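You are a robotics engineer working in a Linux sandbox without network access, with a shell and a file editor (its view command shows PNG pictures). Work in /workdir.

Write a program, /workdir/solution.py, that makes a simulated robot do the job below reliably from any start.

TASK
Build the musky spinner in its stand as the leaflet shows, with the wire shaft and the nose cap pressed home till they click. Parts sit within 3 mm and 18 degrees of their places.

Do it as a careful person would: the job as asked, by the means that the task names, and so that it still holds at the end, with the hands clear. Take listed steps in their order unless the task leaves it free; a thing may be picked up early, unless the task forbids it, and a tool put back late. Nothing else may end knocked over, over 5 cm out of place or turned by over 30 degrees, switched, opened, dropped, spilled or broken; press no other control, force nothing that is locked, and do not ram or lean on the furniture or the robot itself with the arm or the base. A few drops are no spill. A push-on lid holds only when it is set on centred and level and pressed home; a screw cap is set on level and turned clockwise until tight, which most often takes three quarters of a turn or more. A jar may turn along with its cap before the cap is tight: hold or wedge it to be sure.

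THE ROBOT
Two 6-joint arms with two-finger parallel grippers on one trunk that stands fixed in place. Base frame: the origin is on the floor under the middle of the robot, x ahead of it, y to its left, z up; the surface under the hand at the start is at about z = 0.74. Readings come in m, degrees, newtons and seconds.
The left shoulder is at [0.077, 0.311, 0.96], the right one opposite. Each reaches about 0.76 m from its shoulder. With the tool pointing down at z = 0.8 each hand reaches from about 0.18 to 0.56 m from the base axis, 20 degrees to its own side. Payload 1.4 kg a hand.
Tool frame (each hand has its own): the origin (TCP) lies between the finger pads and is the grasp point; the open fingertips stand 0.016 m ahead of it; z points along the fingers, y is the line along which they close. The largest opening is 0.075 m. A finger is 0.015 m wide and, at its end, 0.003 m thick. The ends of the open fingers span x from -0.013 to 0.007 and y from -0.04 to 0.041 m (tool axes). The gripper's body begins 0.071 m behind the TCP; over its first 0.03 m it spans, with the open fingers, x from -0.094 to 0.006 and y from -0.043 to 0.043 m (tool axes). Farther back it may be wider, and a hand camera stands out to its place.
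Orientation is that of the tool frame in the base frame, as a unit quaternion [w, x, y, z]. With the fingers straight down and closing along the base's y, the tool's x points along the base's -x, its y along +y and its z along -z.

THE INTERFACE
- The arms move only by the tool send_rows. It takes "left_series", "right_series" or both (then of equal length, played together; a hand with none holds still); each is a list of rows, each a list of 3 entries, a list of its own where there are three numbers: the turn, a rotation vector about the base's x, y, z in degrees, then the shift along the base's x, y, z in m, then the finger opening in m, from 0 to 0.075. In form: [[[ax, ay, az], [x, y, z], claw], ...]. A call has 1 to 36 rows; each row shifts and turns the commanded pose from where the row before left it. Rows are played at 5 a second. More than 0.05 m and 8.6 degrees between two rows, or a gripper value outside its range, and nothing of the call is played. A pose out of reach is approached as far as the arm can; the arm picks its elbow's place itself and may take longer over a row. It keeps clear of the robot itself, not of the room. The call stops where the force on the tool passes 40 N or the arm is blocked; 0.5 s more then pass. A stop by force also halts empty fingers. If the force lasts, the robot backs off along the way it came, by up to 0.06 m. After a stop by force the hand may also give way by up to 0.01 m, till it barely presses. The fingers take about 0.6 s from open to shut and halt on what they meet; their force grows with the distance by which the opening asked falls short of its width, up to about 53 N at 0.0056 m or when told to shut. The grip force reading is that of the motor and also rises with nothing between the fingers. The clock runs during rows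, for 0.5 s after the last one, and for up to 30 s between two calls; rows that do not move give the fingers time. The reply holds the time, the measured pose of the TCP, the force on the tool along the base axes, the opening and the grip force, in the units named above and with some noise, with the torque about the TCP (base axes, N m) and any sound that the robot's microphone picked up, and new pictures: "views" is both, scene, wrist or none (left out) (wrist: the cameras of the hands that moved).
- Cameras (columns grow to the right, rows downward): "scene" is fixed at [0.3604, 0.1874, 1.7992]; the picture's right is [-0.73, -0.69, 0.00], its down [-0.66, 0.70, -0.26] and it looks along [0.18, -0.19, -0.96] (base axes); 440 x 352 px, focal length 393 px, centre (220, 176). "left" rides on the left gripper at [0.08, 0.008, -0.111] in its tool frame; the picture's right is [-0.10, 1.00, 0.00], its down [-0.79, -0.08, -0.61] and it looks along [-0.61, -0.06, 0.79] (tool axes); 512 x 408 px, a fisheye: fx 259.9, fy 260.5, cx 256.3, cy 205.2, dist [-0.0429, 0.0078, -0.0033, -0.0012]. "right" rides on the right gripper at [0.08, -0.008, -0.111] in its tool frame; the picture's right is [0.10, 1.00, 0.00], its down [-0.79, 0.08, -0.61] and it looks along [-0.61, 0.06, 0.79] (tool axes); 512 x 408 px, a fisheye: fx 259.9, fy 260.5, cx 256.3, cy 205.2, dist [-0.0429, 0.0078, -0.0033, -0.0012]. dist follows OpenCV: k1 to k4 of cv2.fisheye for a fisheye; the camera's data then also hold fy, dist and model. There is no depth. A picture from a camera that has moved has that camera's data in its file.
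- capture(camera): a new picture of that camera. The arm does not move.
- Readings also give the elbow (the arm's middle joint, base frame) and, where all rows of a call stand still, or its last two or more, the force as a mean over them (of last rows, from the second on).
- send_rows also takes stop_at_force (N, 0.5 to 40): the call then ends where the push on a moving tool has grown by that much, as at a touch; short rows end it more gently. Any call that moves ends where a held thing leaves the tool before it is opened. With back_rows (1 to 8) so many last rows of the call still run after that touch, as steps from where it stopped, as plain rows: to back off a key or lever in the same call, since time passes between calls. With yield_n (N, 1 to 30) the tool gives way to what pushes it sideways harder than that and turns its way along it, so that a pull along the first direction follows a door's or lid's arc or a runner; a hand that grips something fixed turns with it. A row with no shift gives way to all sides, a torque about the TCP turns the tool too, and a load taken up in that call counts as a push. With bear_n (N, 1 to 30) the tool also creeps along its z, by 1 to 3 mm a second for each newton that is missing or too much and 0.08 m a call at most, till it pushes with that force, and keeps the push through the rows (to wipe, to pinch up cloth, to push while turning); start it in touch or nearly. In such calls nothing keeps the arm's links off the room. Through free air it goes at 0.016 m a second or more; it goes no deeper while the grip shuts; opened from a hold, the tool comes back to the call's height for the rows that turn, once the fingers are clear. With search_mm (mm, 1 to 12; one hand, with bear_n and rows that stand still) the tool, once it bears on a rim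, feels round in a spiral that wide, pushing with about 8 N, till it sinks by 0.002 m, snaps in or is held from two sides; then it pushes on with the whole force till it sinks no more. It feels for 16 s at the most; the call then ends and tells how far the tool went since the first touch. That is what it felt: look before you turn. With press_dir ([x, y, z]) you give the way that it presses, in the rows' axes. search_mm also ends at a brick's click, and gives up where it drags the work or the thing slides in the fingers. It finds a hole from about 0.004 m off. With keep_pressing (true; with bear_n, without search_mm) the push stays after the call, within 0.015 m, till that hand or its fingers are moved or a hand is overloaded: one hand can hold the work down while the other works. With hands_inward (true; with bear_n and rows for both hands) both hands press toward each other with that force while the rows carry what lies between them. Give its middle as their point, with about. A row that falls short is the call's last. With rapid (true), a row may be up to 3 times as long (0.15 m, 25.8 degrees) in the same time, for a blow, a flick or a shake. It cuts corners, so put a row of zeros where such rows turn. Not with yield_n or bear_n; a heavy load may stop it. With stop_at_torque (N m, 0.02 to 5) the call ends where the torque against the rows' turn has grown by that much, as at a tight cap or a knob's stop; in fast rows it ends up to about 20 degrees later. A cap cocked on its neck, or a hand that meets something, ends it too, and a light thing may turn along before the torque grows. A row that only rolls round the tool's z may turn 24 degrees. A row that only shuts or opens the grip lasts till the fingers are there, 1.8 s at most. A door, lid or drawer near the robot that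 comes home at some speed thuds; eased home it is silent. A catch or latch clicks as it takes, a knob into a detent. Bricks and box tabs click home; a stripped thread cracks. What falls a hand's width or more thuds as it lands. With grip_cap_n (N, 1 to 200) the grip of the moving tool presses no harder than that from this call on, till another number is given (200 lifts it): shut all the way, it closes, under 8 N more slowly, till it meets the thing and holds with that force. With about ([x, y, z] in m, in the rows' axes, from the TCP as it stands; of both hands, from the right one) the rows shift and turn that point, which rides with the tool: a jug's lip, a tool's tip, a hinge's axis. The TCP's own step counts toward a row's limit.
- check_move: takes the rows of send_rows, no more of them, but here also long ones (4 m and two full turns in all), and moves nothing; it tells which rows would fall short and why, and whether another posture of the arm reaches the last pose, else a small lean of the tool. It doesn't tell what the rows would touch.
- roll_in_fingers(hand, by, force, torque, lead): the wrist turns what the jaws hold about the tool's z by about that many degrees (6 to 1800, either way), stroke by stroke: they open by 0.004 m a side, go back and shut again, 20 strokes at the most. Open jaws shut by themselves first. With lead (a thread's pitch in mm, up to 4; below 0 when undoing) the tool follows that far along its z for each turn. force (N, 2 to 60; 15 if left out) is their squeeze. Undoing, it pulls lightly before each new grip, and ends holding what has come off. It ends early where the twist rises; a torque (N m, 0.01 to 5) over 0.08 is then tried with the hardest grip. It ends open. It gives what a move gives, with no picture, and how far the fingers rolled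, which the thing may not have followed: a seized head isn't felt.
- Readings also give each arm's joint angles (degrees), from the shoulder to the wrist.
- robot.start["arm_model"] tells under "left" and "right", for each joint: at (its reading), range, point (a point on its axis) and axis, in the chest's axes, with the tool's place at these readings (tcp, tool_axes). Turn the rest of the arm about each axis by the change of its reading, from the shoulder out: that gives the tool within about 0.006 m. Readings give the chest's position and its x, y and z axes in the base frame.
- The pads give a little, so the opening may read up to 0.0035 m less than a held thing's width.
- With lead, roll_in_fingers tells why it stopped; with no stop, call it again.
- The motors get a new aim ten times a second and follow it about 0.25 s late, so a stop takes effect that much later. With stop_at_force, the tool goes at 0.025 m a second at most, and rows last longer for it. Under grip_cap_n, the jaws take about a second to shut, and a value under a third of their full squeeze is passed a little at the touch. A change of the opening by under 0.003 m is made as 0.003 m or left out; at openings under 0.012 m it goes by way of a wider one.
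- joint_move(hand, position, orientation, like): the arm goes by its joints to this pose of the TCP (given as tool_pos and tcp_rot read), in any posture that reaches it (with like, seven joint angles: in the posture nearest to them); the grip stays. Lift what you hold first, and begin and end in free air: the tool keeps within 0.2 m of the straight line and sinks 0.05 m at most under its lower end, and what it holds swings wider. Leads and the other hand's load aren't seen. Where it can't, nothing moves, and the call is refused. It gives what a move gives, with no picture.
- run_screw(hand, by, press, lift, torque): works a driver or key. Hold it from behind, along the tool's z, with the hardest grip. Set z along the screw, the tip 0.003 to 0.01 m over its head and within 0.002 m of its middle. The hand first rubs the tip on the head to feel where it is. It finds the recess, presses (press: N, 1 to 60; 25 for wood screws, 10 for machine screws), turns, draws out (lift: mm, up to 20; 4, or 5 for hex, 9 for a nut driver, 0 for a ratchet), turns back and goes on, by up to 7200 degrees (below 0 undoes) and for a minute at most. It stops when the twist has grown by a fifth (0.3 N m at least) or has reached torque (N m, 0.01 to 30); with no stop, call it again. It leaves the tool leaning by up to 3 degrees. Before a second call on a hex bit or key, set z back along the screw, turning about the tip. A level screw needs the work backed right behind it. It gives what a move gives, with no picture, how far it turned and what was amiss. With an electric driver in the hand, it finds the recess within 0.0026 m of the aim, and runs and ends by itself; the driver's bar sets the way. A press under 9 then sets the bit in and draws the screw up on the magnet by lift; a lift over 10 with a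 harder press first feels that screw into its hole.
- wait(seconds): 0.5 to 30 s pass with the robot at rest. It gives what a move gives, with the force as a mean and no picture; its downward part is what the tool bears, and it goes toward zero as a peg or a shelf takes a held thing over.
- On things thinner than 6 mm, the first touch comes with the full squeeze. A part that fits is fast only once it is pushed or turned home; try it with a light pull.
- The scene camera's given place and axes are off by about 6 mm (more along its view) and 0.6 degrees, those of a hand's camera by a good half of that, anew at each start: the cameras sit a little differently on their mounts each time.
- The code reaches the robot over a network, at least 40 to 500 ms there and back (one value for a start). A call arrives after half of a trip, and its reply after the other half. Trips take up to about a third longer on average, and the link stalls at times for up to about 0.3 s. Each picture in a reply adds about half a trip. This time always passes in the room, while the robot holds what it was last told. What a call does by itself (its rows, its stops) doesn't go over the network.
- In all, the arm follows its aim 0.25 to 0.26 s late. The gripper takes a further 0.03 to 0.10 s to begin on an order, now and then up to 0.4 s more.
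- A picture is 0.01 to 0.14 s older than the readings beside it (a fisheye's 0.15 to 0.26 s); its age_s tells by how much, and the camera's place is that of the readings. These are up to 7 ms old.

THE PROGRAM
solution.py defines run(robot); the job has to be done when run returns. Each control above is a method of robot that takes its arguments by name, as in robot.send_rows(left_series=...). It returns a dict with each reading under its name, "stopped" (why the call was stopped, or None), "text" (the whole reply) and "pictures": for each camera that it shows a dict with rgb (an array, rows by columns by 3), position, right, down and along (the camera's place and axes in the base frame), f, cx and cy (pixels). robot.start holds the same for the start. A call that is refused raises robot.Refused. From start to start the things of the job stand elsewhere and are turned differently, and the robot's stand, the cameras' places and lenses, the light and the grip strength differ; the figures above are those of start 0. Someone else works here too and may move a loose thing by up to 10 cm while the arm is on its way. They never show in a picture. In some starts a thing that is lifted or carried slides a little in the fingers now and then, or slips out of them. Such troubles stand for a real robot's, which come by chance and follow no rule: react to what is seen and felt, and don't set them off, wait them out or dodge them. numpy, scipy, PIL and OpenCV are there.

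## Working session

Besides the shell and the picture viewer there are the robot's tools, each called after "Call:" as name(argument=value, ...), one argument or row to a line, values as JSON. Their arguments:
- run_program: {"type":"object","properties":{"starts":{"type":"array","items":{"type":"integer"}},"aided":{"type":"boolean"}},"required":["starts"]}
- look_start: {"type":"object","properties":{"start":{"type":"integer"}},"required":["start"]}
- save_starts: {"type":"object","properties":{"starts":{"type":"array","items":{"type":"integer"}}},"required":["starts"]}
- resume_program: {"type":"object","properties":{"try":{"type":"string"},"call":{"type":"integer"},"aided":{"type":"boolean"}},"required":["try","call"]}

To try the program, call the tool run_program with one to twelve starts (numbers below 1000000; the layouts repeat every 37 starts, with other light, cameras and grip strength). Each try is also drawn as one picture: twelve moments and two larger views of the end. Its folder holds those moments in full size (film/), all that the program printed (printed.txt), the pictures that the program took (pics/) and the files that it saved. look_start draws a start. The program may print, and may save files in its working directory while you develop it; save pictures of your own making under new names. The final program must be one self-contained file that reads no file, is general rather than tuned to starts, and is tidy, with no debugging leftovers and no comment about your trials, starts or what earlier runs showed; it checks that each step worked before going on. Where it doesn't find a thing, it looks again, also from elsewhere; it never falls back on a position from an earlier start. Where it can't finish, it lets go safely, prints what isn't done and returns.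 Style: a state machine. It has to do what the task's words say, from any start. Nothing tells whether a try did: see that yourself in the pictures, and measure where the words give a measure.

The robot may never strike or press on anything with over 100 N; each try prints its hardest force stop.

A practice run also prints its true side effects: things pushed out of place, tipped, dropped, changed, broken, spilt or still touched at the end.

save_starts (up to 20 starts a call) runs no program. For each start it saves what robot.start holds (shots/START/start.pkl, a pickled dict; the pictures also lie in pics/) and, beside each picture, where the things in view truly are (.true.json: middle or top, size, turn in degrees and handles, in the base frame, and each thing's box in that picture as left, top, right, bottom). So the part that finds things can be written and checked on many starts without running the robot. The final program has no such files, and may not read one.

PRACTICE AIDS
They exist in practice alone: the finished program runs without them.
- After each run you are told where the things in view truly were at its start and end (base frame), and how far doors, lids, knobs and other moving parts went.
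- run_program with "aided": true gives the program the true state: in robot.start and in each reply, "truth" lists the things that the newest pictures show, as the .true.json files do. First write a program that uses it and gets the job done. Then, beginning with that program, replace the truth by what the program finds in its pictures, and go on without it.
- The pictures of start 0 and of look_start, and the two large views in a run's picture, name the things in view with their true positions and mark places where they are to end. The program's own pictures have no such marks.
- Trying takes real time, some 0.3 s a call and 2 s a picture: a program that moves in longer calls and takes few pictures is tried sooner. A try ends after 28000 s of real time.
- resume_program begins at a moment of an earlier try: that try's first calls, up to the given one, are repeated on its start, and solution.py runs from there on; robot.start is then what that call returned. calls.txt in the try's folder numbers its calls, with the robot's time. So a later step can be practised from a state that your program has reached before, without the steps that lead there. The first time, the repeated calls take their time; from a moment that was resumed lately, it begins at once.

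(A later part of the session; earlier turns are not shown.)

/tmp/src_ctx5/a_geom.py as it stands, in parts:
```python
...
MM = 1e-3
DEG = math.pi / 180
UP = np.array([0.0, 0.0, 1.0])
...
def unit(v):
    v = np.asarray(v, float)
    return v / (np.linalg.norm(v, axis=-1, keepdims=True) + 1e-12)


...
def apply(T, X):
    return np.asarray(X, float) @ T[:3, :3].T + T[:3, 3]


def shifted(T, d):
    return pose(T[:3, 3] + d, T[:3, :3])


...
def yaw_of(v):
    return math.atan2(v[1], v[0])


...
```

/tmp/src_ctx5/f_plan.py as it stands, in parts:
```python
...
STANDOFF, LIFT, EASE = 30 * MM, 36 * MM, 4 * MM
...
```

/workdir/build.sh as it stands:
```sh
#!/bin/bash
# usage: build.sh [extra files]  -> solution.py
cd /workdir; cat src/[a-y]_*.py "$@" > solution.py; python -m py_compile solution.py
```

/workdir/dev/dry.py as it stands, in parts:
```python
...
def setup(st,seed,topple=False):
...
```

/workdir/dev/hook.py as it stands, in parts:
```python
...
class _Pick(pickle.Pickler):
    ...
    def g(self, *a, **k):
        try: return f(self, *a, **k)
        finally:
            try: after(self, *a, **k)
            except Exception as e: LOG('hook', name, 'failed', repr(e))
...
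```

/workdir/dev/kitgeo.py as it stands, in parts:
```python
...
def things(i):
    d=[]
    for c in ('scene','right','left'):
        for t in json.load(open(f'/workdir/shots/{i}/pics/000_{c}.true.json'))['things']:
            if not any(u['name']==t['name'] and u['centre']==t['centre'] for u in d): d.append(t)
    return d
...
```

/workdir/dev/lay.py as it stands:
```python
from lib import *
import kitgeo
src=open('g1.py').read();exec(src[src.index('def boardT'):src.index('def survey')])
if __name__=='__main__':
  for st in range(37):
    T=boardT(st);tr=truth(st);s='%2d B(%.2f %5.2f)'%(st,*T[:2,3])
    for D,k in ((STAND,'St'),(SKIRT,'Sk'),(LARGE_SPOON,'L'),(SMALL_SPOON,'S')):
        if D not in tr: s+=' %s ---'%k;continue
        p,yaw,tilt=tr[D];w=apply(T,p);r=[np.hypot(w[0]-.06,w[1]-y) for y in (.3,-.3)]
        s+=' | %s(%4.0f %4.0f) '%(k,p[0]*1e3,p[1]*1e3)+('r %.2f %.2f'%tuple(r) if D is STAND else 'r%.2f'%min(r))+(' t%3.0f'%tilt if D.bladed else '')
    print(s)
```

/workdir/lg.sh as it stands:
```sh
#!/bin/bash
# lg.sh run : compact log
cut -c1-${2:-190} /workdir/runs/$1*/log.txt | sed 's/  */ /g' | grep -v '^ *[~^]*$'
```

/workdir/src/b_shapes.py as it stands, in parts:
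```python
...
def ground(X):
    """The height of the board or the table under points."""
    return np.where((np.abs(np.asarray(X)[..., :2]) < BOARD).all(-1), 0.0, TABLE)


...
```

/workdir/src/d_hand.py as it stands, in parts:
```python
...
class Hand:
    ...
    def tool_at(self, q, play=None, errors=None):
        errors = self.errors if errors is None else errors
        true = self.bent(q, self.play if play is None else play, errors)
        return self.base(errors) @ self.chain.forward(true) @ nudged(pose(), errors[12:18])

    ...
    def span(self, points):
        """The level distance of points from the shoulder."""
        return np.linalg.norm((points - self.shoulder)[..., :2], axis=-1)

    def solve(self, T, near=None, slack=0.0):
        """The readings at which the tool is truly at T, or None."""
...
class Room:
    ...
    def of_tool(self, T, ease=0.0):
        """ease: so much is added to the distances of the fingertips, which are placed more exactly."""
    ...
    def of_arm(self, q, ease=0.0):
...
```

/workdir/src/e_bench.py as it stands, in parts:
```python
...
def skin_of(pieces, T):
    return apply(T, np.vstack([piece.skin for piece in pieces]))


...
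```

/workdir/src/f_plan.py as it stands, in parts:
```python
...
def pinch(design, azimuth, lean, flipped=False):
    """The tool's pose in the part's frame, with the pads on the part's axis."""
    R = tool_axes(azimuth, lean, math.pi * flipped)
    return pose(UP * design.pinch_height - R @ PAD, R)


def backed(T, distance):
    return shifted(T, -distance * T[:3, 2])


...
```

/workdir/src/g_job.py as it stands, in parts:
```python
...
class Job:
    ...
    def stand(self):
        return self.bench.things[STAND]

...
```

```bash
    """How far down a part can be carried before the wire's tip comes near the palm."""
    seat = seat_height(design) + (0 if design in PRESSED else 2.5 * MM)
    along = np.arange(0, TIP - seat, 2 * MM)
    near = PALM.distance(apply(held, along[:, None] * UP)) < 6 * MM
    return TIP - along[near.argmax()] if near.any() and design is not SHAFT else seat


def pinch(design, azimuth, lean, flipped=False):
    """The tool's pose in the part's frame, with the pads on the part's axis."""
    R = tool_axes(azimuth, lean, math.pi * flipped)
    return pose(UP * design.pinch_height - R @ PAD, R)


def backed(T, distance):
    return shifted(T, -distance * T[:3, 2])


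class Grasp:
    """A way for one hand to take a part. held is the part's pose in the tool's frame."""

    def __init__(self, hand, design, T, part):
        self.hand, self.T, self.held = hand, T, inverse(T) @ part
        self.opening = design.width + 13 * MM
        self.q = self.cost = None


class Planner:
    """Chooses grasps and places that the arms can reach without touching anything."""

    def __init__(self, bench):
        self.bench = bench
        self.spoon_yaw = None

    def grasps(self, design, part, flips=(False,), suits=lambda grasp: 0.0):
        """Clear grasps of a part at that pose, the best first. suits gives a further cost, or None."""
        options = []
        for hand, azimuth, (rank, lean), flip in itertools.product(
                self.bench.hands, range(0, 360, 10), enumerate(design.leans), flips):
            T = part @ pinch(design, azimuth * DEG, lean * DEG, flip)
            if T[2, 2] < -0.42 and abs(T[2, 1]) < 0.4 and hand.span(apply(T, [0, 0, -0.17])) < 0.62:
                tips = apply(T, [(x, y, 0.0137) for x in (-0.0045, 0.007) for y in (-0.014, 0.014)])
                sunk = max(0, (ground(tips) + 2 * MM - tips[:, 2]).max() / -T[2, 2])
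                liking = 0.25 * rank if part[2, 2] > 0.7 else abs(lean - 78) / 30
                if sunk < 3 * MM:
                    options.append((liking + 3 * abs(T[2, 1]), len(options), Grasp(hand, design, backed(T, sunk), part)))
        itself = [skin_of(self.bench.things[design].pieces, part)]
        rooms = {hand: self.bench.room(hand, design.width + 13 * MM, [design], alone=True, extra=itself)
                 for hand in self.bench.hands}
        heapq.heapify(options)
        while options:
            cost, index, grasp = heapq.heappop(options)
            if grasp.cost is not None:
                yield grasp
                continue
            further = self.effort(grasp, rooms[grasp.hand]) if grasp.q is None else suits(grasp)
            if further is not None:
                grasp.cost, grasp.q = None if grasp.q is None else cost + further, self.standoff(grasp)
                heapq.heappush(options, (cost + further, index, grasp))

    @staticmethod
    def standoff(grasp):
        return grasp.hand.solve(backed(grasp.T, STANDOFF))

    def effort(self, grasp, room):
        """A cost for the arm's posture and for narrow gaps; None where the grasp is out of reach or blocked."""
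        hand, q = grasp.hand, grasp.hand.solve(grasp.T)
        if q is None:
            return None
        gap = min(room.of_tool(backed(grasp.T, s), EASE) for s in (0, 0.008, 0.018))
        ready = self.standoff(grasp) if gap > 4.5 * MM else None
        if (ready is None or hand.solve(shifted(grasp.T, LIFT * UP), q) is None
                or room.of_arm(ready) < 8 * MM or room.of_arm(q, EASE) < 4 * MM):
            return None
        return hand.chain.strain(q) + 0.5 * q[1] ** 2 + 0.3 * max(0, 9 - gap / MM)

    # -- at the stand

    def yaws(self, design):
        """The turns about the wire that suit a part, each with a cost: the spoons hang in line, left to right."""
        if design is LARGE_SPOON:
            return [((side + off) * DEG, abs(off) / 20) for side in (90, -90) for off in (0, -6, 6, -12, 12)]
        if design is SMALL_SPOON:
            along = math.pi / 2 if self.spoon_yaw is None else self.spoon_yaw
            return [(along + side + off * DEG, abs(off) / 4) for side in (0, math.pi) for off in (0, -5, 5)]
        return [(a * DEG, 0) for a in range(0, 360, 10)]

    def turn_at_stand(self, design, hand, held):
        """The best turn about the wire for a held part, and its cost; None if it cannot be built in like that."""
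        place, lowest = self.bench.things[STAND].p, release_height(design, held)
        options = []
        for yaw, extra in self.yaws(design):
            poses = [pose(place + UP * z, yawed(yaw)) @ inverse(held) for z in (hover_height(design), lowest)]
            swerve = abs(wrap(yaw_of(poses[0][:3, 2] + poses[0][:3, 0]) - hand.bearing(place)))
            if swerve < 80 * DEG:
                options.append((extra + swerve ** 2, yaw, poses))
        room = self.bench.room(hand, design.width + 14 * MM, [design, STAND], alone=True, cargo=False,
                               extra=[STAND.pieces[1].skin + place])
        for cost, yaw, poses in sorted(options, key=lambda option: option[0]):
            postures = [hand.solve(T) for T in poses]
            if all(q is not None for q in postures) and room.of_arm(postures[1]) > 8 * MM:
                return yaw, cost + max(hand.chain.strain(q) for q in postures) + (lowest - seat_height(design)) / 0.1
        return None

    def building_grasp(self, design, part):
        """The best grasp with which a part at that pose can be built in, or None."""
        def suits(grasp):
            turn = self.turn_at_stand(design, grasp.hand, grasp.held)
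            return turn and turn[1]

        return next(self.grasps(design, part, suits=suits), None)

    def post(self, watcher, point, facing, elevations, swept):
        """Joint angles from which a hand sees a point closely while the other one works there, or None.

        facing: the heading of the working hand. swept: the points that it passes through."""
        room = self.bench.room(watcher, 0.075, alone=True, extra=swept)
        options = []
        for turn, distance, (rank, elevation), aside in itertools.product(
                range(45, 140, 10), (0.19, 0.215, 0.25, 0.3), enumerate(elevations), (0, -20, 20)):
            cost = abs(turn - 103) / 20 + distance / 0.03 + 0.4 * rank + abs(aside) / 40
            options.append((cost, facing - watcher.side * turn * DEG, distance, elevation * DEG, aside * DEG))
        for _, heading, distance, elevation, aside in sorted(options):
            sight = yawed(heading) @ [math.cos(elevation), 0, -math.sin(elevation)]
            R = tool_axes(heading + aside, (56 if aside else 50) * DEG - elevation)
            T = pose(point - distance * sight - R @ watcher.mount[:3, 3], R)
            q = watcher.solve(T) if room.of_tool(T) > 0.014 else None
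            if q is not None and room.of_arm(q) > 0.014:
                return q
        return None

    # -- setting things elsewhere

    def awkwardness(self, places):
        """How far places of the stand lie outside the range in which both arms work well."""
        spans = np.array([hand.span(places) for hand in self.bench.hands])
        return np.maximum(spans - 0.5, 0.4 - spans).max(0)

    def clearance(self, places, *without):
        """The level distance from places to the nearest thing."""
        return cKDTree(self.bench.obstacles(*without)[:, :2]).query(np.asarray(places)[..., :2])[0]

    def stand_place(self):
        """Where the stand should be, preferring places that are free of loose parts."""
        places = np.array([(x, y, 0) for x in range(-112, 100, 8) for y in range(-56, 57, 8)]) * MM
        places = places[self.clearance(places, STAND, SKIRT, LARGE_SPOON, SMALL_SPOON) > 0.066]
        cost = (self.awkwardness(places) + 0.025 * (self.clearance(places, STAND) < 0.07)
                + 0.05 * np.linalg.norm(places - self.bench.things[STAND].p, axis=1))
        return places[cost.argmin()]

    def free_places(self, design, near, hands, reserved=None):
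        """Roomy places on the board within easy reach, the best first."""
        places = np.array([(x, y, 0) for x in range(-135, 136, 15) for y in range(-240, 241, 15)]) * MM
        gaps = self.clearance(places, design)
        if reserved is not None:
            gaps = np.minimum(gaps, np.linalg.norm(places - reserved, axis=1) - 0.06)
        spans = np.min([np.abs(hand.span(places) - 0.42) for hand in hands], 0)
        cost = spans / 0.1 + np.linalg.norm(places - near, axis=1) / 0.5 - np.minimum(gaps, 0.07) / 0.02
        cost[gaps < 0.038] = np.inf
        chosen = []
        while len(chosen) < 6 and np.isfinite(cost.min()):
            chosen.append(places[cost.argmin()])
            cost[np.linalg.norm(places - chosen[-1], axis=1) < 0.04] = np.inf
        return chosen

    def can_set_down(self, design, hand, T):
        room = self.bench.room(hand, design.width + 13 * MM, [design], alone=True, cargo=False)
        postures = [hand.solve(P) for P in (T, backed(T, STANDOFF), shifted(T, LIFT * UP))]
        return all(q is not None and room.of_arm(q, EASE) > 4.5 * MM for q in postures)

    def shift(self, design, places, good=lambda part: True):
        """A grasp of a thing and the tool's pose that sets it down at one of the places so that it is good."""
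        part = self.bench.things[design].T
        middle = middle_of(design, part) * [1, 1, 0] + UP * ground(middle_of(design, part))
        grasps = list(itertools.islice(self.grasps(design, part, (False, True)), 12))
        options = []
        for (rank, place), turn in itertools.product(enumerate(places), range(-180, 180, 20)):
            target = pose(place, yawed(turn * DEG)) @ pose(-middle) @ part
            outward = min(self.bench.hands, key=lambda hand: hand.span(place)).bearing(place)
            askew = abs(wrap(yaw_of(target[:3, 2]) - outward)) if target[2, 2] < 0.7 else 0
            options.append((askew + 0.3 * rank + abs(turn) / 200, len(options), target))
        for _, _, target in sorted(options):
            usable = (g for g in grasps if self.can_set_down(design, g.hand, target @ inverse(g.held)))
            grasp = next(usable, None)
            if grasp and good(target):
                return grasp, target @ inverse(grasp.held)
        raise Trouble(f'the {design.name} cannot be taken')

    def drop_off(self, design, hand):
        """The tool's pose that lets a part go just over a free place, however it sits in the fingers."""
        points = np.vstack([hand.hull(hand.opening), skin_of(hand.held.pieces, hand.held.T)])
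        for place, pitch, turn in itertools.product(self.free_places(design, hand.pads * [1, 1, 0], [hand]),
                                                    (35, 15, 0), (0, 40, -40)):
            R = tool_axes(hand.bearing(place) + turn * DEG, pitch * DEG)
            T = pose(place - R @ PAD * [1, 1, 0] + UP * (3 * MM - (points @ R[2]).min()), R)
            if self.can_set_down(design, hand, T):
                return T
        raise Trouble(f'there is no room to put the {design.name} down')
E
cat > /workdir/src/g_job.py <<'E'


# ---------------------------------------------------------------- the job

PROBES = np.array([0, 1.8, -1.8, 3.6, -3.6, 0, 5.2, -5.2]) * MM
PATIENCE = 8


class Job:
    """The state machine. Each state does one step, checks it and returns the next state.

    survey, find, arrange, then for each part: choose, fetch, offer, align, thread, lower, (press,) release, check;
    then inspect and finish. A thing that stands badly goes from fetch to set_down. Any trouble leads to recover."""

    def __init__(self, robot):
        self.bench = Bench(robot)
        self.planner = Planner(self.bench)
        self.surveyed, self.built, self.setbacks, self.faults = False, [], [], []
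        self.part = self.hand = self.grasp = self.target = None
        self.yaw, self.bias, self.probes, self.offers = 0.0, np.zeros(3), 0, 0

    def run(self):
        state = self.survey
        while state:
            state = self.advance(state)

    def advance(self, state):
        try:
            return state()
        except Trouble as trouble:
            print(f'{state.__name__}: {trouble}')
            self.setbacks.append(trouble)
            if state in (self.give_up, self.finish):
                return self.finish if state == self.give_up else self.report
            return self.recover if len(self.setbacks) < PATIENCE else self.give_up

    @property
    def stand(self):
        return self.bench.things[STAND]

    # -- getting ready

    def survey(self):
        bench = self.bench
        bench.first_look()
        bench.find_board()
        bench.refine_arms((6, 4, 3, 2, 1.5))
        bench.refine_arms((3, 2, 1.5))
        bench.views += bench.scan(ON_BOARD)
        bench.refine_arms((3, 2, 1.5))
        self.surveyed = True
        return self.find

    def find(self):
        for design in list(self.bench.missing):
            self.bench.locate(design)
        self.bench.views = []
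        return self.arrange

    def arrange(self):
        """Brings the stand to where both hands work well, and a spoon that could topple out of reach nearer."""
        bench, planner = self.bench, self.planner
        spoon = bench.things.get(LARGE_SPOON)
        place = planner.stand_place()
        if planner.awkwardness(self.stand.p) < max(0.03, planner.awkwardness(place) + 0.012):
            place = self.stand.p
        if spoon and spoon.T[2, 2] > 0.7 and min(hand.span(spoon.p) for hand in bench.hands) > 0.6:
            return self.make_way(LARGE_SPOON, place)
        if np.linalg.norm(place - self.stand.p) == 0:
            if not self.built:
                bench.measure(STAND)
            return self.choose
        for design, body in bench.things.items():
            gap = np.linalg.norm((skin_of(body.pieces, body.T) - place)[:, :2], axis=1).min()
            if design is not STAND and gap < 0.066:
                return self.make_way(design, place)
        bench.measure(STAND)
        self.part = STAND
        self.grasp, self.target = planner.shift(STAND, [place])
        return self.fetch

    def make_way(self, design, reserved):
        """Plans to set a loose part at a place that is easy to reach and clear of a reserved one."""
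        self.bench.measure(design)
        places = self.planner.free_places(design, self.bench.things[design].p, self.bench.hands, reserved)
        self.part = design
        self.grasp, self.target = self.planner.shift(design, places)
        return self.fetch

    # -- taking a part

    def choose(self):
        bench, planner = self.bench, self.planner
        if len(self.built) == len(LEAFLET):
            return self.inspect
        self.part = design = LEAFLET[len(self.built)]
        if not bench.seated(design):
            bench.measure(design)
        self.grasp, self.target = planner.building_grasp(design, bench.things[design].T), None
        if self.grasp is None:
            places = planner.free_places(design, bench.things[design].p, bench.hands)
            self.grasp, self.target = planner.shift(design, places, lambda T: planner.building_grasp(design, T))
        return self.fetch

    def fetch(self):
        bench, design, grasp = self.bench, self.part, self.grasp
        self.hand = hand = grasp.hand
        hand.claw, self.offers = grasp.opening, 0
        view = hand.view(bench.travel(hand, grasp.q, picture=True))
        part = bench.loosened(design, bench.things[design].T, 0.7 * MM, 1.5 * DEG)
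        bench.register(view, 1 * MM, 0.2 * DEG, (6, 4, 3, 2, 1.5), [part], [design])
        if match(part) < 0.4:
            bench.lose(design, part.p)
            raise Trouble(f'the {design.name} is not where it was')
        hand.drift = view.T @ inverse(hand.T @ hand.mount)
        goal = part.T @ inverse(grasp.held)
        hand.settle(backed(goal, 16 * MM), 2 * MM)
        hand.glide(backed(goal, 7 * MM), 0.003)
        hand.settle(goal)
        held = inverse(hand.T) @ part.T
        held[1, 3] -= apply(held, UP * design.pinch_height)[1]
        hand.held = Body(part.pieces, held)
        del bench.things[design]
        hand.grip(0, 20)
        hand.grip(0)
        if not self.holding():
            raise Trouble(f'the {design.name} is not between the fingers')
        start = hand.T
        hand.bear(design.weight)
        hand.glide(shifted(start, 10 * MM * UP), 0.002)
        self.fit_held([hand.view(hand.glide(shifted(start, LIFT * UP), 0.004, picture=True))], [])
        return self.offer if self.target is None else self.set_down

    def holding(self):
        hand = self.hand
        return hand.held is not None and hand.claw == 0 and abs(hand.opening - self.part.width) < 5 * MM

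    def fit_held(self, views, others):
        """Fits the held part, which may have slid between the pads or turned about them.

        The first view is the hand's own, which cannot judge depth; a bead does not show in any other."""
        hand, pieces = self.hand, self.hand.held.pieces
        views = views[:1] if self.part.tiny else views
        sight, across = unit((PAD - hand.mount[:3, 3]) * [1, 0, 1]), np.array([0.0, 1.0, 0.0])
        axes = hand.T[:3, :3] @ np.column_stack([sight, across, cross(sight, across)])
        others = [Body(b.pieces, b.T, weight=0) for b in others]

        def fitted(T):
            body = Body(pieces, T, [0.7 * MM * (len(views) > 1), 0.3 * MM, 1 * MM, 1 * DEG, 2 * DEG, 1 * DEG], axes)
            fit(views, [body] + others, (4, 2.5, 2, 1.5))
            return body

        part = fitted(hand.T @ hand.held.T)
        if min(match(part, k) for k in range(len(views))) < 0.7:
            T, pads = part.prior, hand.pads
            moves = [(axes[:, 2] * MM, np.zeros(3)), (np.zeros(3), axes[:, 1] * 3 * DEG), (axes[:, 0] * MM, np.zeros(3))]
            for shift, turn in 2 * moves[:1 if self.part.tiny else 1 + len(views)]:
                poses = [pose(pads + k * shift, rot(k * turn)) @ pose(-pads) @ T for k in range(-7, 8)]
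                scores = [sum(support(v, Body(pieces, P), others) for v in views) for P in poses]
                T = poses[np.argmax(scores * (1 - 0.002 * np.arange(-7, 8) ** 2))]
            part = max(part, fitted(T), key=match)
        self.seen = part
        if match(part) < 0.4:
            raise Trouble(f'the {self.part.name} does not show in the fingers')
        hand.held.T = inverse(hand.T) @ part.T

    def set_down(self):
        bench, hand, design = self.bench, self.hand, self.part
        above = hand.solve(shifted(self.target, LIFT * UP))
        bench.travel(hand, above, 0.015, hold=2)
        hand.settle(shifted(self.target, 10 * MM * UP), 3 * MM)
        hand.glide(shifted(self.target, -1 * MM * UP), 0.002, free=False, hold=2)
        hand.bear(0.0)
        self.let_go(hand.T @ hand.held.T)
        hand.glide(backed(hand.T, STANDOFF), 0.004)
        return self.arrange

    def let_go(self, T):
        """Opens the fingers, and notes that what they held is at T."""
        hand = self.hand
        self.bench.things[self.part] = hand.held
        self.bench.place(self.part, T)
        hand.held, hand.burden = None, 0.0
        hand.grip(self.part.width + 14 * MM)

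    # -- building it in

    def tool_for(self, height):
        """The tool's pose that puts the held part on the stand's axis with its foot at that height."""
        return self.stand.T @ pose(UP * height + self.bias, yawed(self.yaw)) @ inverse(self.hand.held.T)

    def offset(self):
        """How far the held part's leading end is aside from its way, the height of its foot, and its tilt."""
        T = inverse(self.stand.T) @ self.hand.T @ self.hand.held.T
        lead = apply(T, -UP * TANG * (self.part is SHAFT)) - self.bias
        return math.hypot(*lead[:2]), T[2, 3], angle_between(T[:3, 2], UP)

    def offer(self):
        """One hand brings the part over the stand while the other goes to watch it from the side."""
        bench, hand, design = self.bench, self.hand, self.part
        watcher = bench.other(hand)
        self.bias, self.probes, self.offers, hand.clicked = np.zeros(3), 0, self.offers + 1, False
        turn = self.planner.turn_at_stand(design, hand, hand.held.T)
        if turn is None:
            raise Trouble(f'the {design.name} cannot be brought to the stand')
        self.yaw = turn[0]
        above, below = (hand.solve(self.tool_for(z)) for z in (hover_height(design), release_height(design, hand.held.T)))
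        top, elevations = (STAND.height, (20, 30, 40)) if design is SHAFT else (TIP, (-8, 2, 12))
        T = hand.tool_at(above)
        post = self.planner.post(watcher, self.stand.p + UP * top, yaw_of(T[:3, 2] + T[:3, 0]),
                                 np.roll(elevations, 1 - self.offers),
                                 [hand.cloud(q) for q in np.linspace(above, below, 4)])
        if post is None:
            raise Trouble('there is no place to watch from')
        watcher.claw = 0.075
        bench.travel(watcher, post)
        bench.travel(hand, above, 0.025, hold=2)
        if np.abs(watcher.q - post).max() > 8 * DEG:
            bench.travel(watcher, post, hold=2)
        return self.align

    def observe(self, reaches, reply=None):
        """Fits the stand and the held part to both cameras' pictures, and corrects both hands' poses by that."""
        hand, watcher = self.hand, self.bench.other(self.hand)
        mine, theirs = hand.view(reply), watcher.view()
        theirs.loosen([1.2 * MM] * 3 + [0.2 * DEG] * 3)
        fingers, mine.own = Body(gripper(hand.opening), hand.T), []
        stand = Body(self.stand.pieces, self.stand.T, [2 * MM, 2 * MM, 1 * MM, 0.3 * DEG, 0.3 * DEG, 0])
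        fit([mine, theirs], [fingers, stand, Body(hand.held.pieces, hand.T @ hand.held.T, weight=0)], reaches)
        self.col = stand
        if min(match(stand, 0), match(stand, 1)) < 0.35:
            raise Trouble('the stand does not show where it should')
        watcher.drift = stand.prior @ inverse(stand.T) @ theirs.T @ inverse(theirs.prior) @ watcher.drift
        self.fit_held([mine, theirs.loosen([0] * 6)], [fingers, stand])
        hand.drift = stand.prior @ inverse(stand.T) @ hand.drift

    def align(self):
        """Comes down in stages, correcting at each."""
        hand, entry = self.hand, entry_height(self.part)
        self.observe((7, 5, 3, 2, 1.5))
        for stage, gap in enumerate((12, 7, 4, 4, 4, 4, 4, 4)):
            self.observe((4, 2.5, 2, 1.5), hand.glide(self.tool_for(entry + gap * MM), 0.003, picture=True))
            aside, _, tilt = self.offset()
            if stage and aside < (0.7 + 0.1 * stage) * MM and tilt < (2 + 0.3 * stage) * DEG:
                return self.thread
        raise Trouble(f'the {self.part.name} does not line up')

    def thread(self):
        """Sets the part on; where it stays up, it is tried a little nearer and farther."""
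        hand, entry = self.hand, entry_height(self.part)
        depth = unit((hand.T[:3, :3] @ (PAD - hand.mount[:3, 3])) * [1, 1, 0])
        hand.glide(self.tool_for(entry - 6 * MM), 0.0015, free=False, hold=2)
        if self.offset()[1] > entry - 3 * MM:
            hand.stir(1.8 * MM)
        if self.offset()[1] < entry - 2.5 * MM and self.is_on(depth):
            return self.lower
        hand.glide(self.tool_for(entry + 12 * MM), 0.002, hold=2)
        self.probes += 1
        if self.probes == len(PROBES):
            raise Trouble(f'the {self.part.name} does not go on')
        self.bias = PROBES[self.probes] * depth
        return self.align

    def is_on(self, depth):
        """Whether the part has gone on and not past: a bead is tugged both ways, the others are seen there."""
        hand, entry = self.hand, entry_height(self.part)
        hand.glide(self.tool_for(entry - 9 * MM), 0.0015, free=False, hold=2)
        if self.offset()[1] > entry - 5 * MM:
            return False
        if self.part.tiny:
            ends = [hand.sway([depth * s * MM for s in steps]) for steps in ((2, 4), (-3, -6, -8))]
            hand.sway([depth * 2 * MM, depth * 4 * MM])
            self.tugged = (ends[0] - ends[1]) @ depth
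            return (ends[0] - ends[1]) @ depth < 4.5 * MM
        self.observe((3, 2, 1.5))
        return self.offset()[0] < 3 * MM

    def lower(self):
        hand, design = self.hand, self.part
        height, end = self.offset()[1], release_height(design, hand.held.T)
        for stage in np.linspace(height, end, math.ceil(max(height - end, 1e-4) / 0.025) + 1)[1:]:
            hand.glide(self.tool_for(stage), 0.003, free=design not in PRESSED, hold=1)
        return self.press if design in PRESSED else self.release

    def press(self):
        """Pushes straight down in strokes that grow till the click is heard."""
        hand = self.hand
        rest, push = hand.aim, hand.give(-UP, hand.q)
        for peak in range(12, 34, 4):
            if not hand.clicked:
                rising = list(range(4, peak + 1, 4))
                hand.play_rows([rest + force * push for force in rising + rising[::-1] + [0]], hold=1)
        if not hand.clicked:
            raise Trouble(f'the {self.part.name} has not clicked')
        return self.release

    def release(self):
        hand = self.hand
        self.let_go(self.stand.T @ pose(UP * seat_height(self.part), yawed(self.yaw)))
        away = -unit((hand.T[:3, 2] + hand.T[:3, 0]) * [1, 1, 0]) + 0.3 * UP
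        hand.glide(shifted(hand.T, 0.04 * away), 0.005, hold=2)
        return self.check

    def fit_on_stand(self, views, parts):
        """Fits parts, given with their poses, to views of the stand; tells how each differs, or None if unseen."""
        bodies = [Body(d.pieces, T, [1 * MM, 1 * MM, 2.5 * MM, 1 * DEG, 1 * DEG, 6 * DEG * d.bladed]) for d, T in parts]
        stand = Body(self.stand.pieces if len(parts) == 1 else STAND.pieces, self.stand.T,
                     [1 * MM, 1 * MM, 0.5 * MM, 0.2 * DEG, 0.2 * DEG, 0])
        fit([view.loosen([0.7 * MM] * 3 + [0.15 * DEG] * 3) for view in views], bodies + [stand], (5, 3, 2, 1.5))
        self.seen = bodies
        return [difference(inverse(stand.T) @ b.T, inverse(stand.prior) @ b.prior) if match(b) > 0.5 else None
                for b in bodies]

    def check(self):
        """Sees that the part sits in its place, and from then on counts it as a piece of the stand."""
        bench, design = self.bench, self.part
        T = bench.things[design].T
        off, = self.fit_on_stand([hand.view() for hand in bench.hands], [(design, T)])
        if off is None:
            views = bench.look_at(middle_of(design, T), elevations=(15, 25, 5), without=[design, STAND])
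            off, = self.fit_on_stand(views, [(design, T)])
        if off is None:
            bench.lose(design, T[:3, 3])
            raise Trouble(f'the {design.name} is not on the stand')
        self.off = off
        if design in PRESSED and not self.hand.clicked:
            bench.place(design, shifted(T, off[:3]))
            raise Trouble(f'the {design.name} is not pressed home')
        local = inverse(self.stand.T) @ bench.things.pop(design).T @ pose(R=yawed(off[5]))
        self.stand.pieces = self.stand.pieces + [piece.placed(local) for piece in design.pieces]
        if design is LARGE_SPOON:
            self.planner.spoon_yaw = yaw_of(local[:3, 0])
        self.built.append((design, local))
        self.setbacks = []
        return self.choose

    # -- ending

    def inspect(self):
        """Looks at the whole spinner once more."""
        parts = [(design, self.stand.T @ local) for design, local in self.built]
        views = self.bench.look_at(self.stand.p + 0.17 * UP, distances=(0.24, 0.28, 0.33), elevations=(15, 25, 5),
                                   dip=12, without=[STAND])
        self.offs = self.fit_on_stand(views, parts)
        self.faults = [design for (design, _), off in zip(parts, self.offs) if off is None or abs(off[2]) > 3 * MM]
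        return self.finish

    def finish(self):
        for hand in self.bench.hands if self.surveyed else []:
            self.bench.park(hand)
        return self.report

    def report(self):
        undone = LEAFLET[len(self.built):]
        if undone:
            print('Not done; still to be built in:', ', '.join(design.name for design in undone))
        elif self.faults:
            print('Built, but not seen in place at the end:', ', '.join(design.name for design in self.faults))
        else:
            print('The spinner is built.')

    # -- when something goes wrong

    def over_stand(self):
        return self.part is not STAND and np.linalg.norm((self.hand.pads - self.stand.p)[:2]) < 0.02

    def recover(self):
        """Gets the working hand clear, and picks the step to go on from."""
        bench, hand = self.bench, self.hand
        if not self.surveyed:
            return self.survey
        if hand is None or hand.held is None:
            return self.find
        hand.play_rows([], hold=2)
        if not self.holding():
            if self.over_stand():
                return self.release
            hand.bear(0.0)
            self.let_go(hand.T @ hand.held.T)
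            bench.lose(self.part, hand.pads)
            if hand.pads[2] < 0.07:
                hand.glide(backed(hand.T, STANDOFF), 0.004)
            return self.find
        if self.over_stand():
            rise = hover_height(self.part) + 0.01 - self.offset()[1]
            hand.glide(shifted(hand.T, UP * max(rise, 1 * MM)), 0.003)
        if self.target is not None:
            return self.set_down
        if self.offers in (1, 2) and STAND not in bench.missing:
            bench.measure(STAND)
            return self.offer
        self.target = self.planner.drop_off(self.part, hand)
        return self.set_down

    def give_up(self):
        """Leaves what is in the hand on the wire if it is there, else on the board."""
        hand = self.hand
        if hand and hand.held:
            if self.over_stand() and self.offset()[1] < entry_height(self.part) - 4 * MM:
                self.release()
            else:
                self.target = self.target if self.part is STAND else self.planner.drop_off(self.part, hand)
                self.set_down()
        return self.finish


def run(robot):
    Job(robot).run()
E
cd /workdir/dev && python - <<'E'
from ed import *
sub('e',"def room(self, hand, opening=None, without=(), alone=False, careful=False, extra=()):","def room(self, hand, opening=None, without=(), alone=False, careful=False, cargo=True, extra=()):")
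sub('e',"""        cargo = skin_of(hand.held.pieces, hand.held.T) if hand.held else None
        return Room(hand, points, hand.opening if opening is None else opening, cargo,""","""        load = skin_of(hand.held.pieces, hand.held.T) if hand.held and cargo else None
        return Room(hand, points, hand.opening if opening is None else opening, load,""")
sub('e','''        """Pictures from poses that are high and near enough to be safe before anything is known."""
''','''        """Pictures from poses that are high and near enough to be safe before anything is known."""
        self.views = []

''')
sub('e',"            hand.origin = origin\n","            hand.origin, hand.errors = origin, Hand.USUAL.copy()\n")
H='/workdir/dev/hook.py'
between(H,"def _observe(j","def _glide(h",'''def _observe(j, *a):
    part, col = j.seen, j.col; T = inverse(j.stand.T) @ j.hand.T @ j.hand.held.T; v = OBS[0]
    LOG('   [%d] obs foot' % REC[0].n, T[:3, 3] * 1e3, 'tilt %.1f' % (j.offset()[2] / DEG), 'part', ms(part), (difference(part.T, part.prior) * U6)[:3], 'col', ms(col), (apply(col.T, UP * T[2, 3]) - apply(col.prior, UP * T[2, 3])) * 1e3,
        'w %.0f %.0fdeg' % (np.linalg.norm(v[1].p - part.p) * 1e3, angle_between(v[1].p - part.p, v[0].p - part.p) / DEG) if a[0][0] > 5 else '')
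    LAST[:] = [v, [OBS[1][0], col, part]]; snap('observe', j.hand.pads - UP * (.015 if not j.part.bladed else .02), (42, 50))
wrap_method(Job, 'observe', _observe)
OBS = [None, None]
_fh = Job.fit_held
def fit_held(j, views, others):
    OBS[:] = views, others; before = j.hand.held.T.copy()
    try: _fh(j, views, others)
    finally:
        b = j.seen; d = difference(j.hand.held.T, before) * U6
        if len(views) == 1:
            LOG('   [%d] held' % REC[0].n, ms(b), d, 'opening %.1f' % (j.hand.opening * 1e3)); LAST[:] = [views, [b]]; snap('held', j.hand.pads, 60)
        elif np.abs(d[:3]).max() > 1.5 or np.abs(d[3:]).max() > 3: LOG('   SLID', d)
Job.fit_held = fit_held
def _check(j):
    b = j.seen[0]; LOG('   [%d] check' % REC[0].n, ms(b), getattr(j, 'off', np.zeros(6)) * U6, 'yaw %.0f' % (yaw_of(b.T[:3, 0]) / DEG)); snap('check', b.p, 60)
wrap_method(Job, 'check', _check)
def _inspect(j):
    for (d, _), b, o in zip(j.built, j.seen, j.offs): LOG('   inspect', d.name, ms(b), None if o is None else o * U6)
    snap('inspect', j.stand.p + UP * .17, (60, 140), 2)
wrap_method(Job, 'inspect', _inspect)
def _measure(b, design, *a): x = loose()[0]; LOG('   [%d] measure' % REC[0].n, design.name, ms(x), x.p * 1e3, 'tilt %.0f' % (angle_between(x.T[:3, 2], UP) / DEG), difference(x.T, x.prior) * U6); snap('measure', middle_of(design, x.T), 55)
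wrap_method(Bench, 'measure', _measure)
_search = Bench.search
def search(b, design, views):
    q, x = _search(b, design, views)
    LOG('   [%d] search' % REC[0].n, design.name, '%.2f' % q, len(views), *((middle_of(design, x.T) * 1e3, 'tilt %.0f' % (angle_between(x.T[:3, 2], UP) / DEG)) if x else ()))
    if x: LAST[:] = [b.best_views(views, x.p, 3), [x]]; snap('search_' + design.name.split()[0], middle_of(design, x.T), 40)
    return q, x
Bench.search = search
def _register(b, view, *a, **k):
    if STATE[0] in ('fetch',) and loose():
        x = loose()[0]; LOG('   [%d] register' % REC[0].n, int(view.matched), (difference(view.T, view.tool @ view.hand.mount) * U6)[:3], 'part', ms(x), (difference(x.T, x.prior) * U6)[:3]); snap('pick', x.p, 70)
wrap_method(Bench, 'register', _register)
''')
sub(H,"g.hand.name, g.lean / DEG, g.cost, np.degrees(g.q).round())","g.hand.name + (' SHIFT' if job.target is not None else ''), angle_between(g.held[:3, 2], -UP) / DEG, g.cost, np.degrees(g.q).round())")
sub(H,"    return _advance(job, state)\n","    n = len(job.setbacks); nxt = _advance(job, state)\n    if len(job.setbacks) > n: LOG('   [%d] TROUBLE' % R.n, job.setbacks[-1])\n    return nxt\n")
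sub(H,"    if isinstance(R, Recorder): os","    for k in ('seen', 'col'): job.__dict__.pop(k, None)\n    if isinstance(R, Recorder): os")
E
cat > dry.py <<'E'
"""planning-only dry run over the layouts: python dry.py first last"""
import sys,time,io,contextlib
from lay import *
V='-v' in sys.argv
class Fake:
    class Refused(Exception): pass
    def __init__(s,st): s.start=pickle.load(open(f'/workdir/shots/{st}/start.pkl','rb'))
def play_rows(h,aims,hold=0,picture=False,**o):
    if len(aims): h.aim=aims[-1];h.q=h.aim-h.lead(h.aim) if not h.burden else h.aim-h.lead(h.aim-h.lead(h.aim-h.lead(h.q)))
    h.opening=h.claw if h.claw>0 else JOB[0].part.width-.002;h.clicked=True
    return {}
def drive(h,path,free=True,**o): h.q=h.aim=path[-1];h.opening=h.claw if h.claw>0 else h.opening;h.rows+=len(path);return {}
Hand.play_rows=play_rows;Hand.drive=drive;Hand.bear=lambda h,w:None;Hand.rows=0
Hand.sway=lambda h,s:h.pads
class DV:
    def __init__(s,h): s.T=h.T@h.mount;s.p=s.T[:3,3]
Hand.view=lambda h,reply=None:DV(h)
Bench.register=lambda b,v,*a,**k:v
def measure(b,d):
    if len(b.look_at(middle_of(d,b.things[d].T),distances=(0.17,0.21,0.26,0.34),without=[d]))<2: OUT.append('FEWVIEWS')
Bench.measure=measure
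match=lambda *a:1.0
Job.fit_held=lambda *a:None;Job.observe=lambda *a:None
Job.fit_on_stand=lambda j,v,p:[np.zeros(6) for _ in p]
Job.press=lambda j:j.release
_post=Planner.post
def post(p,w,point,facing,*a):
    q=_post(p,w,point,facing,*a)
    if q is not None:
        c=apply(w.tool_at(q),w.mount[:3,3]);d=np.linalg.norm(c-point);a=abs(wrap(yaw_of(point-c)-facing))/DEG
        if d>.26 or a<70: OUT.append('w%.0f/%.0f'%(d*100,a))
    return q
Planner.post=post
JOB=[None];OUT=[]
def setup(st,seed,topple=False):
    rng=np.random.default_rng(seed);job=JOB[0]=Job(Fake(st));b=job.bench;T=boardT(st);tr=truth(st)
    for h in b.hands:
        h.origin=np.zeros(3);h.errors=Hand.USUAL+Hand.SPREAD*rng.normal(size=24)*np.r_[.3,.5,.5,.5,.5,.5,.2,.1,[.5]*16]
        h.origin=T[:3,3].copy();h.errors[0]+=0;h.q=np.radians([-12,-5,100,50,90,0])
    for D,(p,yaw,tilt) in tr.items():
        t=0 if tilt<45 or not D.bladed else [a for a in D.rests if a][0]
        if topple and D is LARGE_SPOON and t==0: t=110;p=p+yawed(rng.uniform(0,6.28))@[.025,0,0]
        b.place(D,resting(D,p,t,rng.uniform(0,2*math.pi) if D.bladed else 0))
    job.surveyed=True;return job
if __name__=='__main__':
  a=[x for x in sys.argv[1:] if x[0]!='-'];seed=int(a[1]) if len(a)>1 else 0
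  for st in eval(a[0]):
    job=setup(st,st+100*seed,(st+seed)%2);OUT[:]=[];state=job.arrange;t=time.time();n=0
    while state and n<150:
        k=len(job.setbacks);n+=1
        if state==job.fetch:
            g=job.grasp;OUT.append('%s%s%.0f%s'%(''.join(w[0] for w in job.part.name.split()),g.hand.name[0].upper(),angle_between(g.held[:3,2],-UP)/DEG,'*' if job.target is not None else '')+('(%.1f)'%g.cost if g.cost>4 else ''))
        name=state.__name__
        with contextlib.redirect_stdout(io.StringIO()): state=job.advance(state)
        if len(job.setbacks)>k: OUT.append('!!%s: %s'%(name,job.setbacks[-1]));break
    print(st,'%.0fs'%(time.time()-t),'r %.2f %.2f'%tuple(h.span(job.stand.p) for h in job.bench.hands),' '.join(OUT),flush=True)
E
(python dry.py "range(0,37,2)" > /tmp/d0.txt 2>&1 &  python dry.py "range(1,37,2)" > /tmp/d1.txt 2>&1; wait); cat /tmp/d0.txt /tmp/d1.txt | sort -n | cut -c1-250
```

```text
                                                          ~~~~~~~~~~~^^^^^^^
                                                          ~~~~~~~~~~~^^^^^^^
                  ^^^^^^^^^
                  ^^^^^^^^^
       ~~~~~^^^^^^
       ~~~~~^^^^^^
    if match(part) < 0.4:
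    if match(part) < 0.4:
    return state()
    return state()
    total, good = body.seen[view].reshape(-1, 2).sum(0)
    total, good = body.seen[view].reshape(-1, 2).sum(0)
    with contextlib.redirect_stdout(io.StringIO()): state=job.advance(state)
    with contextlib.redirect_stdout(io.StringIO()): state=job.advance(state)
  File "/workdir/dev/dry.py", line 54, in <module>
  File "/workdir/dev/dry.py", line 54, in <module>
  File "/workdir/src/c_vision.py", line 249, in match
  File "/workdir/src/c_vision.py", line 249, in match
  File "/workdir/src/g_job.py", line 112, in fetch
  File "/workdir/src/g_job.py", line 112, in fetch
  File "/workdir/src/g_job.py", line 29, in advance
  File "/workdir/src/g_job.py", line 29, in advance
AttributeError: 'Body' object has no attribute 'seen'
AttributeError: 'Body' object has no attribute 'seen'
Traceback (most recent call last):
Traceback (most recent call last):
```

```bash
cd /workdir/dev && sed -i 's/^match=lambda \*a:1.0/import lib;lib.match=lambda *a:1.0/' dry.py
(nohup python dry.py "range(0,37)" > /tmp/d0.txt 2>&1 &) ; sleep 100; cat /tmp/d0.txt | cut -c1-250; cd .. && ./build.sh dev/hook.py
```

```text
0 9s r 0.48 0.53 ltsR50* wsL58 sL57 bwL57 !!fetch: no clear way for the left hand
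1 17s r 0.45 0.45 sR30* wsL58 sL57 bwL57 frbL50 bbL50 gbR50 !!choose: the large twin spoon cannot be taken
2 23s r 0.42 0.50 sL30* wsL58 sL57 bwL57 frbR50 bbL50 gbR50 ltsR50 wbR50 srbR50 !!choose: the small twin spoon cannot be taken
3 20s r 0.39 0.51 sL30* wsL58 sL57 bwL57 frbR50 bbL50 gbR50 ltsL90(4.6) wbR50 !!fetch: no clear way for the right hand
4 7s r 0.45 0.50 sL30* wsL58 sL57 bwL57 !!fetch: no clear way for the left hand
5 13s r 0.47 0.51 sL30* wsL58 sL57 bwL57 frbR50 bbL50 gbR50 !!choose: the large twin spoon cannot be taken
```

```bash
cd /workdir/dev && cat > d1.py <<'E'
from dry import *
def upto(st,seed=0):
    job=setup(st,st+100*seed,(st+seed)%2);state=job.arrange
    while state:
        try: state=state()
        except Trouble as t: print(st,state.__name__,t);return job
if __name__=='__main__':
 for st in (0,4,3):
    job=upto(st);b=job.bench;h=job.hand;g=job.grasp
    room=b.room(h,max(h.opening,h.claw));print(job.part.name,'goal q',np.degrees(g.q).round(),'gap',room.of_arm(g.q)*1e3,'start',np.degrees(h.q).round(),room.of_arm(h.q)*1e3,'stand',job.stand.p*1e3,'heading',yaw_of(g.T[:3,2])/DEG,h.opening,h.claw)
    T=h.tool_at(g.q)
    for up,back in ((.04,0),(.1,0),(0,.06),(.06,.1),(.16,.12)):
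        q=h.solve(shifted(T,up*UP-back*unit((T[:3,3]-h.shoulder)*[1,1,0])),g.q)
        print('  ',up,back,None if q is None else np.array([room.of_arm(g.q+(q-g.q)*s)*1e3 for s in np.linspace(0,1,6)]))
E
python d1.py; cat /tmp/d0.txt | cut -c1-250 | tail -n +7
```

```text
0 fetch no clear way for the left hand
bullet weight goal q [ -3.  24. 142. -29.  49. -37.] gap 8.105715305930183 start [ 37.   6. 132. -16.  96.   3.] 26.97391751080022 stand [-86.0353 -42.5735   0.    ] heading -50.00000000000001 0.028 0.029
   0.04 0 [8.1057 8.0772 8.0632 8.0638 8.0791 8.1091]
   0.1 0 [ 8.1057  7.9325  7.8444 13.4931 28.4829 36.1205]
   0 0.06 [ 8.1057  6.4162  8.4865 16.0817 24.9888 30.7017]
   0.06 0.1 [ 8.1057  6.7877 14.4369 32.6374 50.     50.    ]
   0.16 0.12 [ 8.1057  3.1639 20.8701 31.9173 50.     50.    ]
4 fetch no clear way for the left hand
bullet weight goal q [ -6.  24. 140. -26.  48. -39.] gap 9.297663211103647 start [ 39.   0. 138. -16.  99.   5.] 27.308791149673624 stand [-111.9984  -47.9977    0.    ] heading -50.00000000000001 0.028 0.029
   0.04 0 [9.2977 9.2379 9.2088 9.2107 9.2439 9.3089]
   0.1 0 [ 9.2977  8.923   8.7305 14.784  29.4275 37.3326]
   0 0.06 [ 9.2977  8.1948 10.8003 17.719  26.3137 32.3276]
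   0.06 0.1 [ 9.2977  8.2746 17.2349 33.1143 50.     50.    ]
   0.16 0.12 [ 9.2977  4.6668 23.2566 35.4857 50.     50.    ]
3 fetch no clear way for the right hand
white bead goal q [ 37.  35. 119. -25.  88.  -3.] gap 17.426778572138243 start [ 32.  28.  77.  49.  36. -61.] 34.93523725619668 stand [-111.9947  -47.9928    0.    ] heading 40.0 0.075 0.027000000000000003
   0.04 0 [17.4268 18.1408 18.869  19.6109 20.3662 22.4007]
   0.1 0 [17.4268 19.0878 20.8524 28.2481 35.6594 40.2951]
   0 0.06 [17.4268 15.2914 10.5137 12.556  18.1972 25.198 ]
   0.06 0.1 [17.4268 22.2621 20.8059 33.1528 46.1766 50.    ]
   0.16 0.12 [17.4268 29.317  42.106  49.7546 50.     50.    ]
6 24s r 0.39 0.51 sL30* wsL58 sL57 bwL57 frbR50 bbL50 gbR50 ltsR50 wbR50 srbR50 stsL74* !!set_down: no clear way for the left hand
7 14s r 0.45 0.51 sL30* wsL58 sL57 bwL57 frbR50 bbL50 gbR50 !!choose: the large twin spoon cannot be taken
8 25s r 0.42 0.52 sL30* wsL58 sL57 bwL57 frbR50 bbL50 gbR50 ltsR50 wbR50 srbR50 !!choose: the small twin spoon cannot be taken
```

```bash
cd /workdir/dev && pkill -f dry.py; cat > d2.py <<'E'
from d1 import *
for st in (1,2):
    job=upto(st);b=job.bench;D=job.part;part=b.things[D].T;print(D.name,'hub',apply(part,UP*D.pinch_height)*1e3,'axis',part[:3,2],'x',part[:3,0])
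    itself=[skin_of(D.pieces,part)]
    for h in b.hands:
        room=b.room(h,D.width+13*MM,[D],alone=True,extra=itself);print(h.name,h.span(part[:3,3]))
        for lean in (42,58,74,90,110):
          row=[]
          for az in range(0,360,10):
            for flip in (0,1):
              T=part@pinch(D,az*DEG,lean*DEG,flip)
              if T[2,2]<-.42 and abs(T[2,1])<.2:
                tips=apply(T,[(x,y,0.0137) for x in (-0.0045,0.007) for y in (-0.014,0.014)]);sunk=max(0,(ground(tips)+2*MM-tips[:,2]).max()/-T[2,2])
                q=h.solve(backed(T,sunk))
                row.append('%d/%d s%.1f %s g%.1f'%(az,flip,sunk*1e3,'-' if q is None else 'Q',min(room.of_tool(backed(T,sunk+s),EASE) for s in (0,.008,.018))*1e3))
          if h.span(part[:3,3])<.7: print('  ',lean,' | '.join(row))
E
python d2.py
```

```text
1 choose the large twin spoon cannot be taken
large twin spoon hub [  95.1016 -235.9383    6.8252] axis [-0.8583  0.3825 -0.342 ] x [-0.407  -0.9134  0.    ]
left 0.7450633967082786
right 0.5185349192944471
   42 
   58 260/0 s9.7 - g-26.8 | 260/1 s7.8 Q g2.8 | 270/0 s6.0 - g-21.3 | 270/1 s4.1 Q g-1.0 | 280/0 s9.7 - g-26.8 | 280/1 s7.8 Q g-0.5
   74 260/0 s7.1 - g-6.9 | 260/1 s6.0 Q g4.5 | 270/0 s4.3 - g-6.3 | 270/1 s3.2 Q g-1.2 | 280/0 s7.1 - g-4.9 | 280/1 s6.0 Q g-0.9
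   90 260/0 s5.2 - g3.8 | 260/1 s4.6 Q g3.6 | 270/0 s2.7 - g-1.2 | 270/1 s2.2 Q g-1.2 | 280/0 s5.2 - g-0.8 | 280/1 s4.6 Q g-0.5
   110 260/0 s3.0 - g3.9 | 260/1 s2.9 Q g0.5 | 270/0 s0.7 - g-1.1 | 270/1 s0.7 - g1.0 | 280/0 s3.0 - g-0.7 | 280/1 s2.9 - g0.5
2 choose the small twin spoon cannot be taken
small twin spoon hub [ 170.2718 -137.2101    6.6693] axis [ 0.2331 -0.9419 -0.2419] x [0.9707 0.2402 0.    ]
left 0.6650599558496183
   42 260/0 s2.5 - g-41.9 | 260/1 s0.0 - g-18.9 | 270/0 s7.8 - g-41.0 | 270/1 s5.0 - g-13.7 | 280/0 s12.8 - g-46.2 | 280/1 s10.0 - g-13.0
   58 260/0 s2.0 - g-23.2 | 260/1 s0.4 - g-15.6 | 270/0 s5.5 - g-14.0 | 270/1 s4.0 - g1.2 | 280/0 s8.9 - g-14.8 | 280/1 s7.3 - g6.2
   74 260/0 s1.0 - g-25.7 | 260/1 s0.2 - g-10.9 | 270/0 s3.9 - g-10.8 | 270/1 s3.0 - g6.0 | 280/0 s6.6 - g4.2 | 280/1 s5.7 - g6.2
   90 260/0 s0.0 - g-25.1 | 260/1 s0.0 - g-4.1 | 270/0 s2.3 - g-4.9 | 270/1 s1.9 - g3.7 | 280/0 s4.7 - g6.3 | 280/1 s4.3 - g4.5
   110 260/0 s0.0 - g-19.2 | 260/1 s0.0 - g0.8 | 270/0 s1.3 - g4.0 | 270/1 s1.5 - g1.4 | 280/0 s3.7 - g6.2 | 280/1 s3.8 - g1.0
right 0.6525397004630754
   42 260/0 s2.5 - g-41.9 | 260/1 s0.0 - g-18.9 | 270/0 s7.8 - g-41.0 | 270/1 s5.0 - g-13.9 | 280/0 s12.8 - g-46.2 | 280/1 s10.0 - g-10.1
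   58 260/0 s2.0 - g-23.2 | 260/1 s0.4 - g-15.6 | 270/0 s5.5 - g-14.0 | 270/1 s4.0 - g1.2 | 280/0 s8.9 - g-14.8 | 280/1 s7.3 - g6.2
   74 260/0 s1.0 - g-25.7 | 260/1 s0.2 - g-10.9 | 270/0 s3.9 - g-10.8 | 270/1 s3.0 - g6.0 | 280/0 s6.6 - g4.2 | 280/1 s5.7 - g6.2
   90 260/0 s0.0 - g-25.1 | 260/1 s0.0 - g-8.7 | 270/0 s2.3 - g-4.9 | 270/1 s1.9 - g3.7 | 280/0 s4.7 - g6.3 | 280/1 s4.3 - g4.5
   110 260/0 s0.0 - g-19.2 | 260/1 s0.0 - g-0.5 | 270/0 s1.3 - g4.0 | 270/1 s1.5 - g1.4 | 280/0 s3.7 - g6.2 | 280/1 s3.8 - g1.0
```

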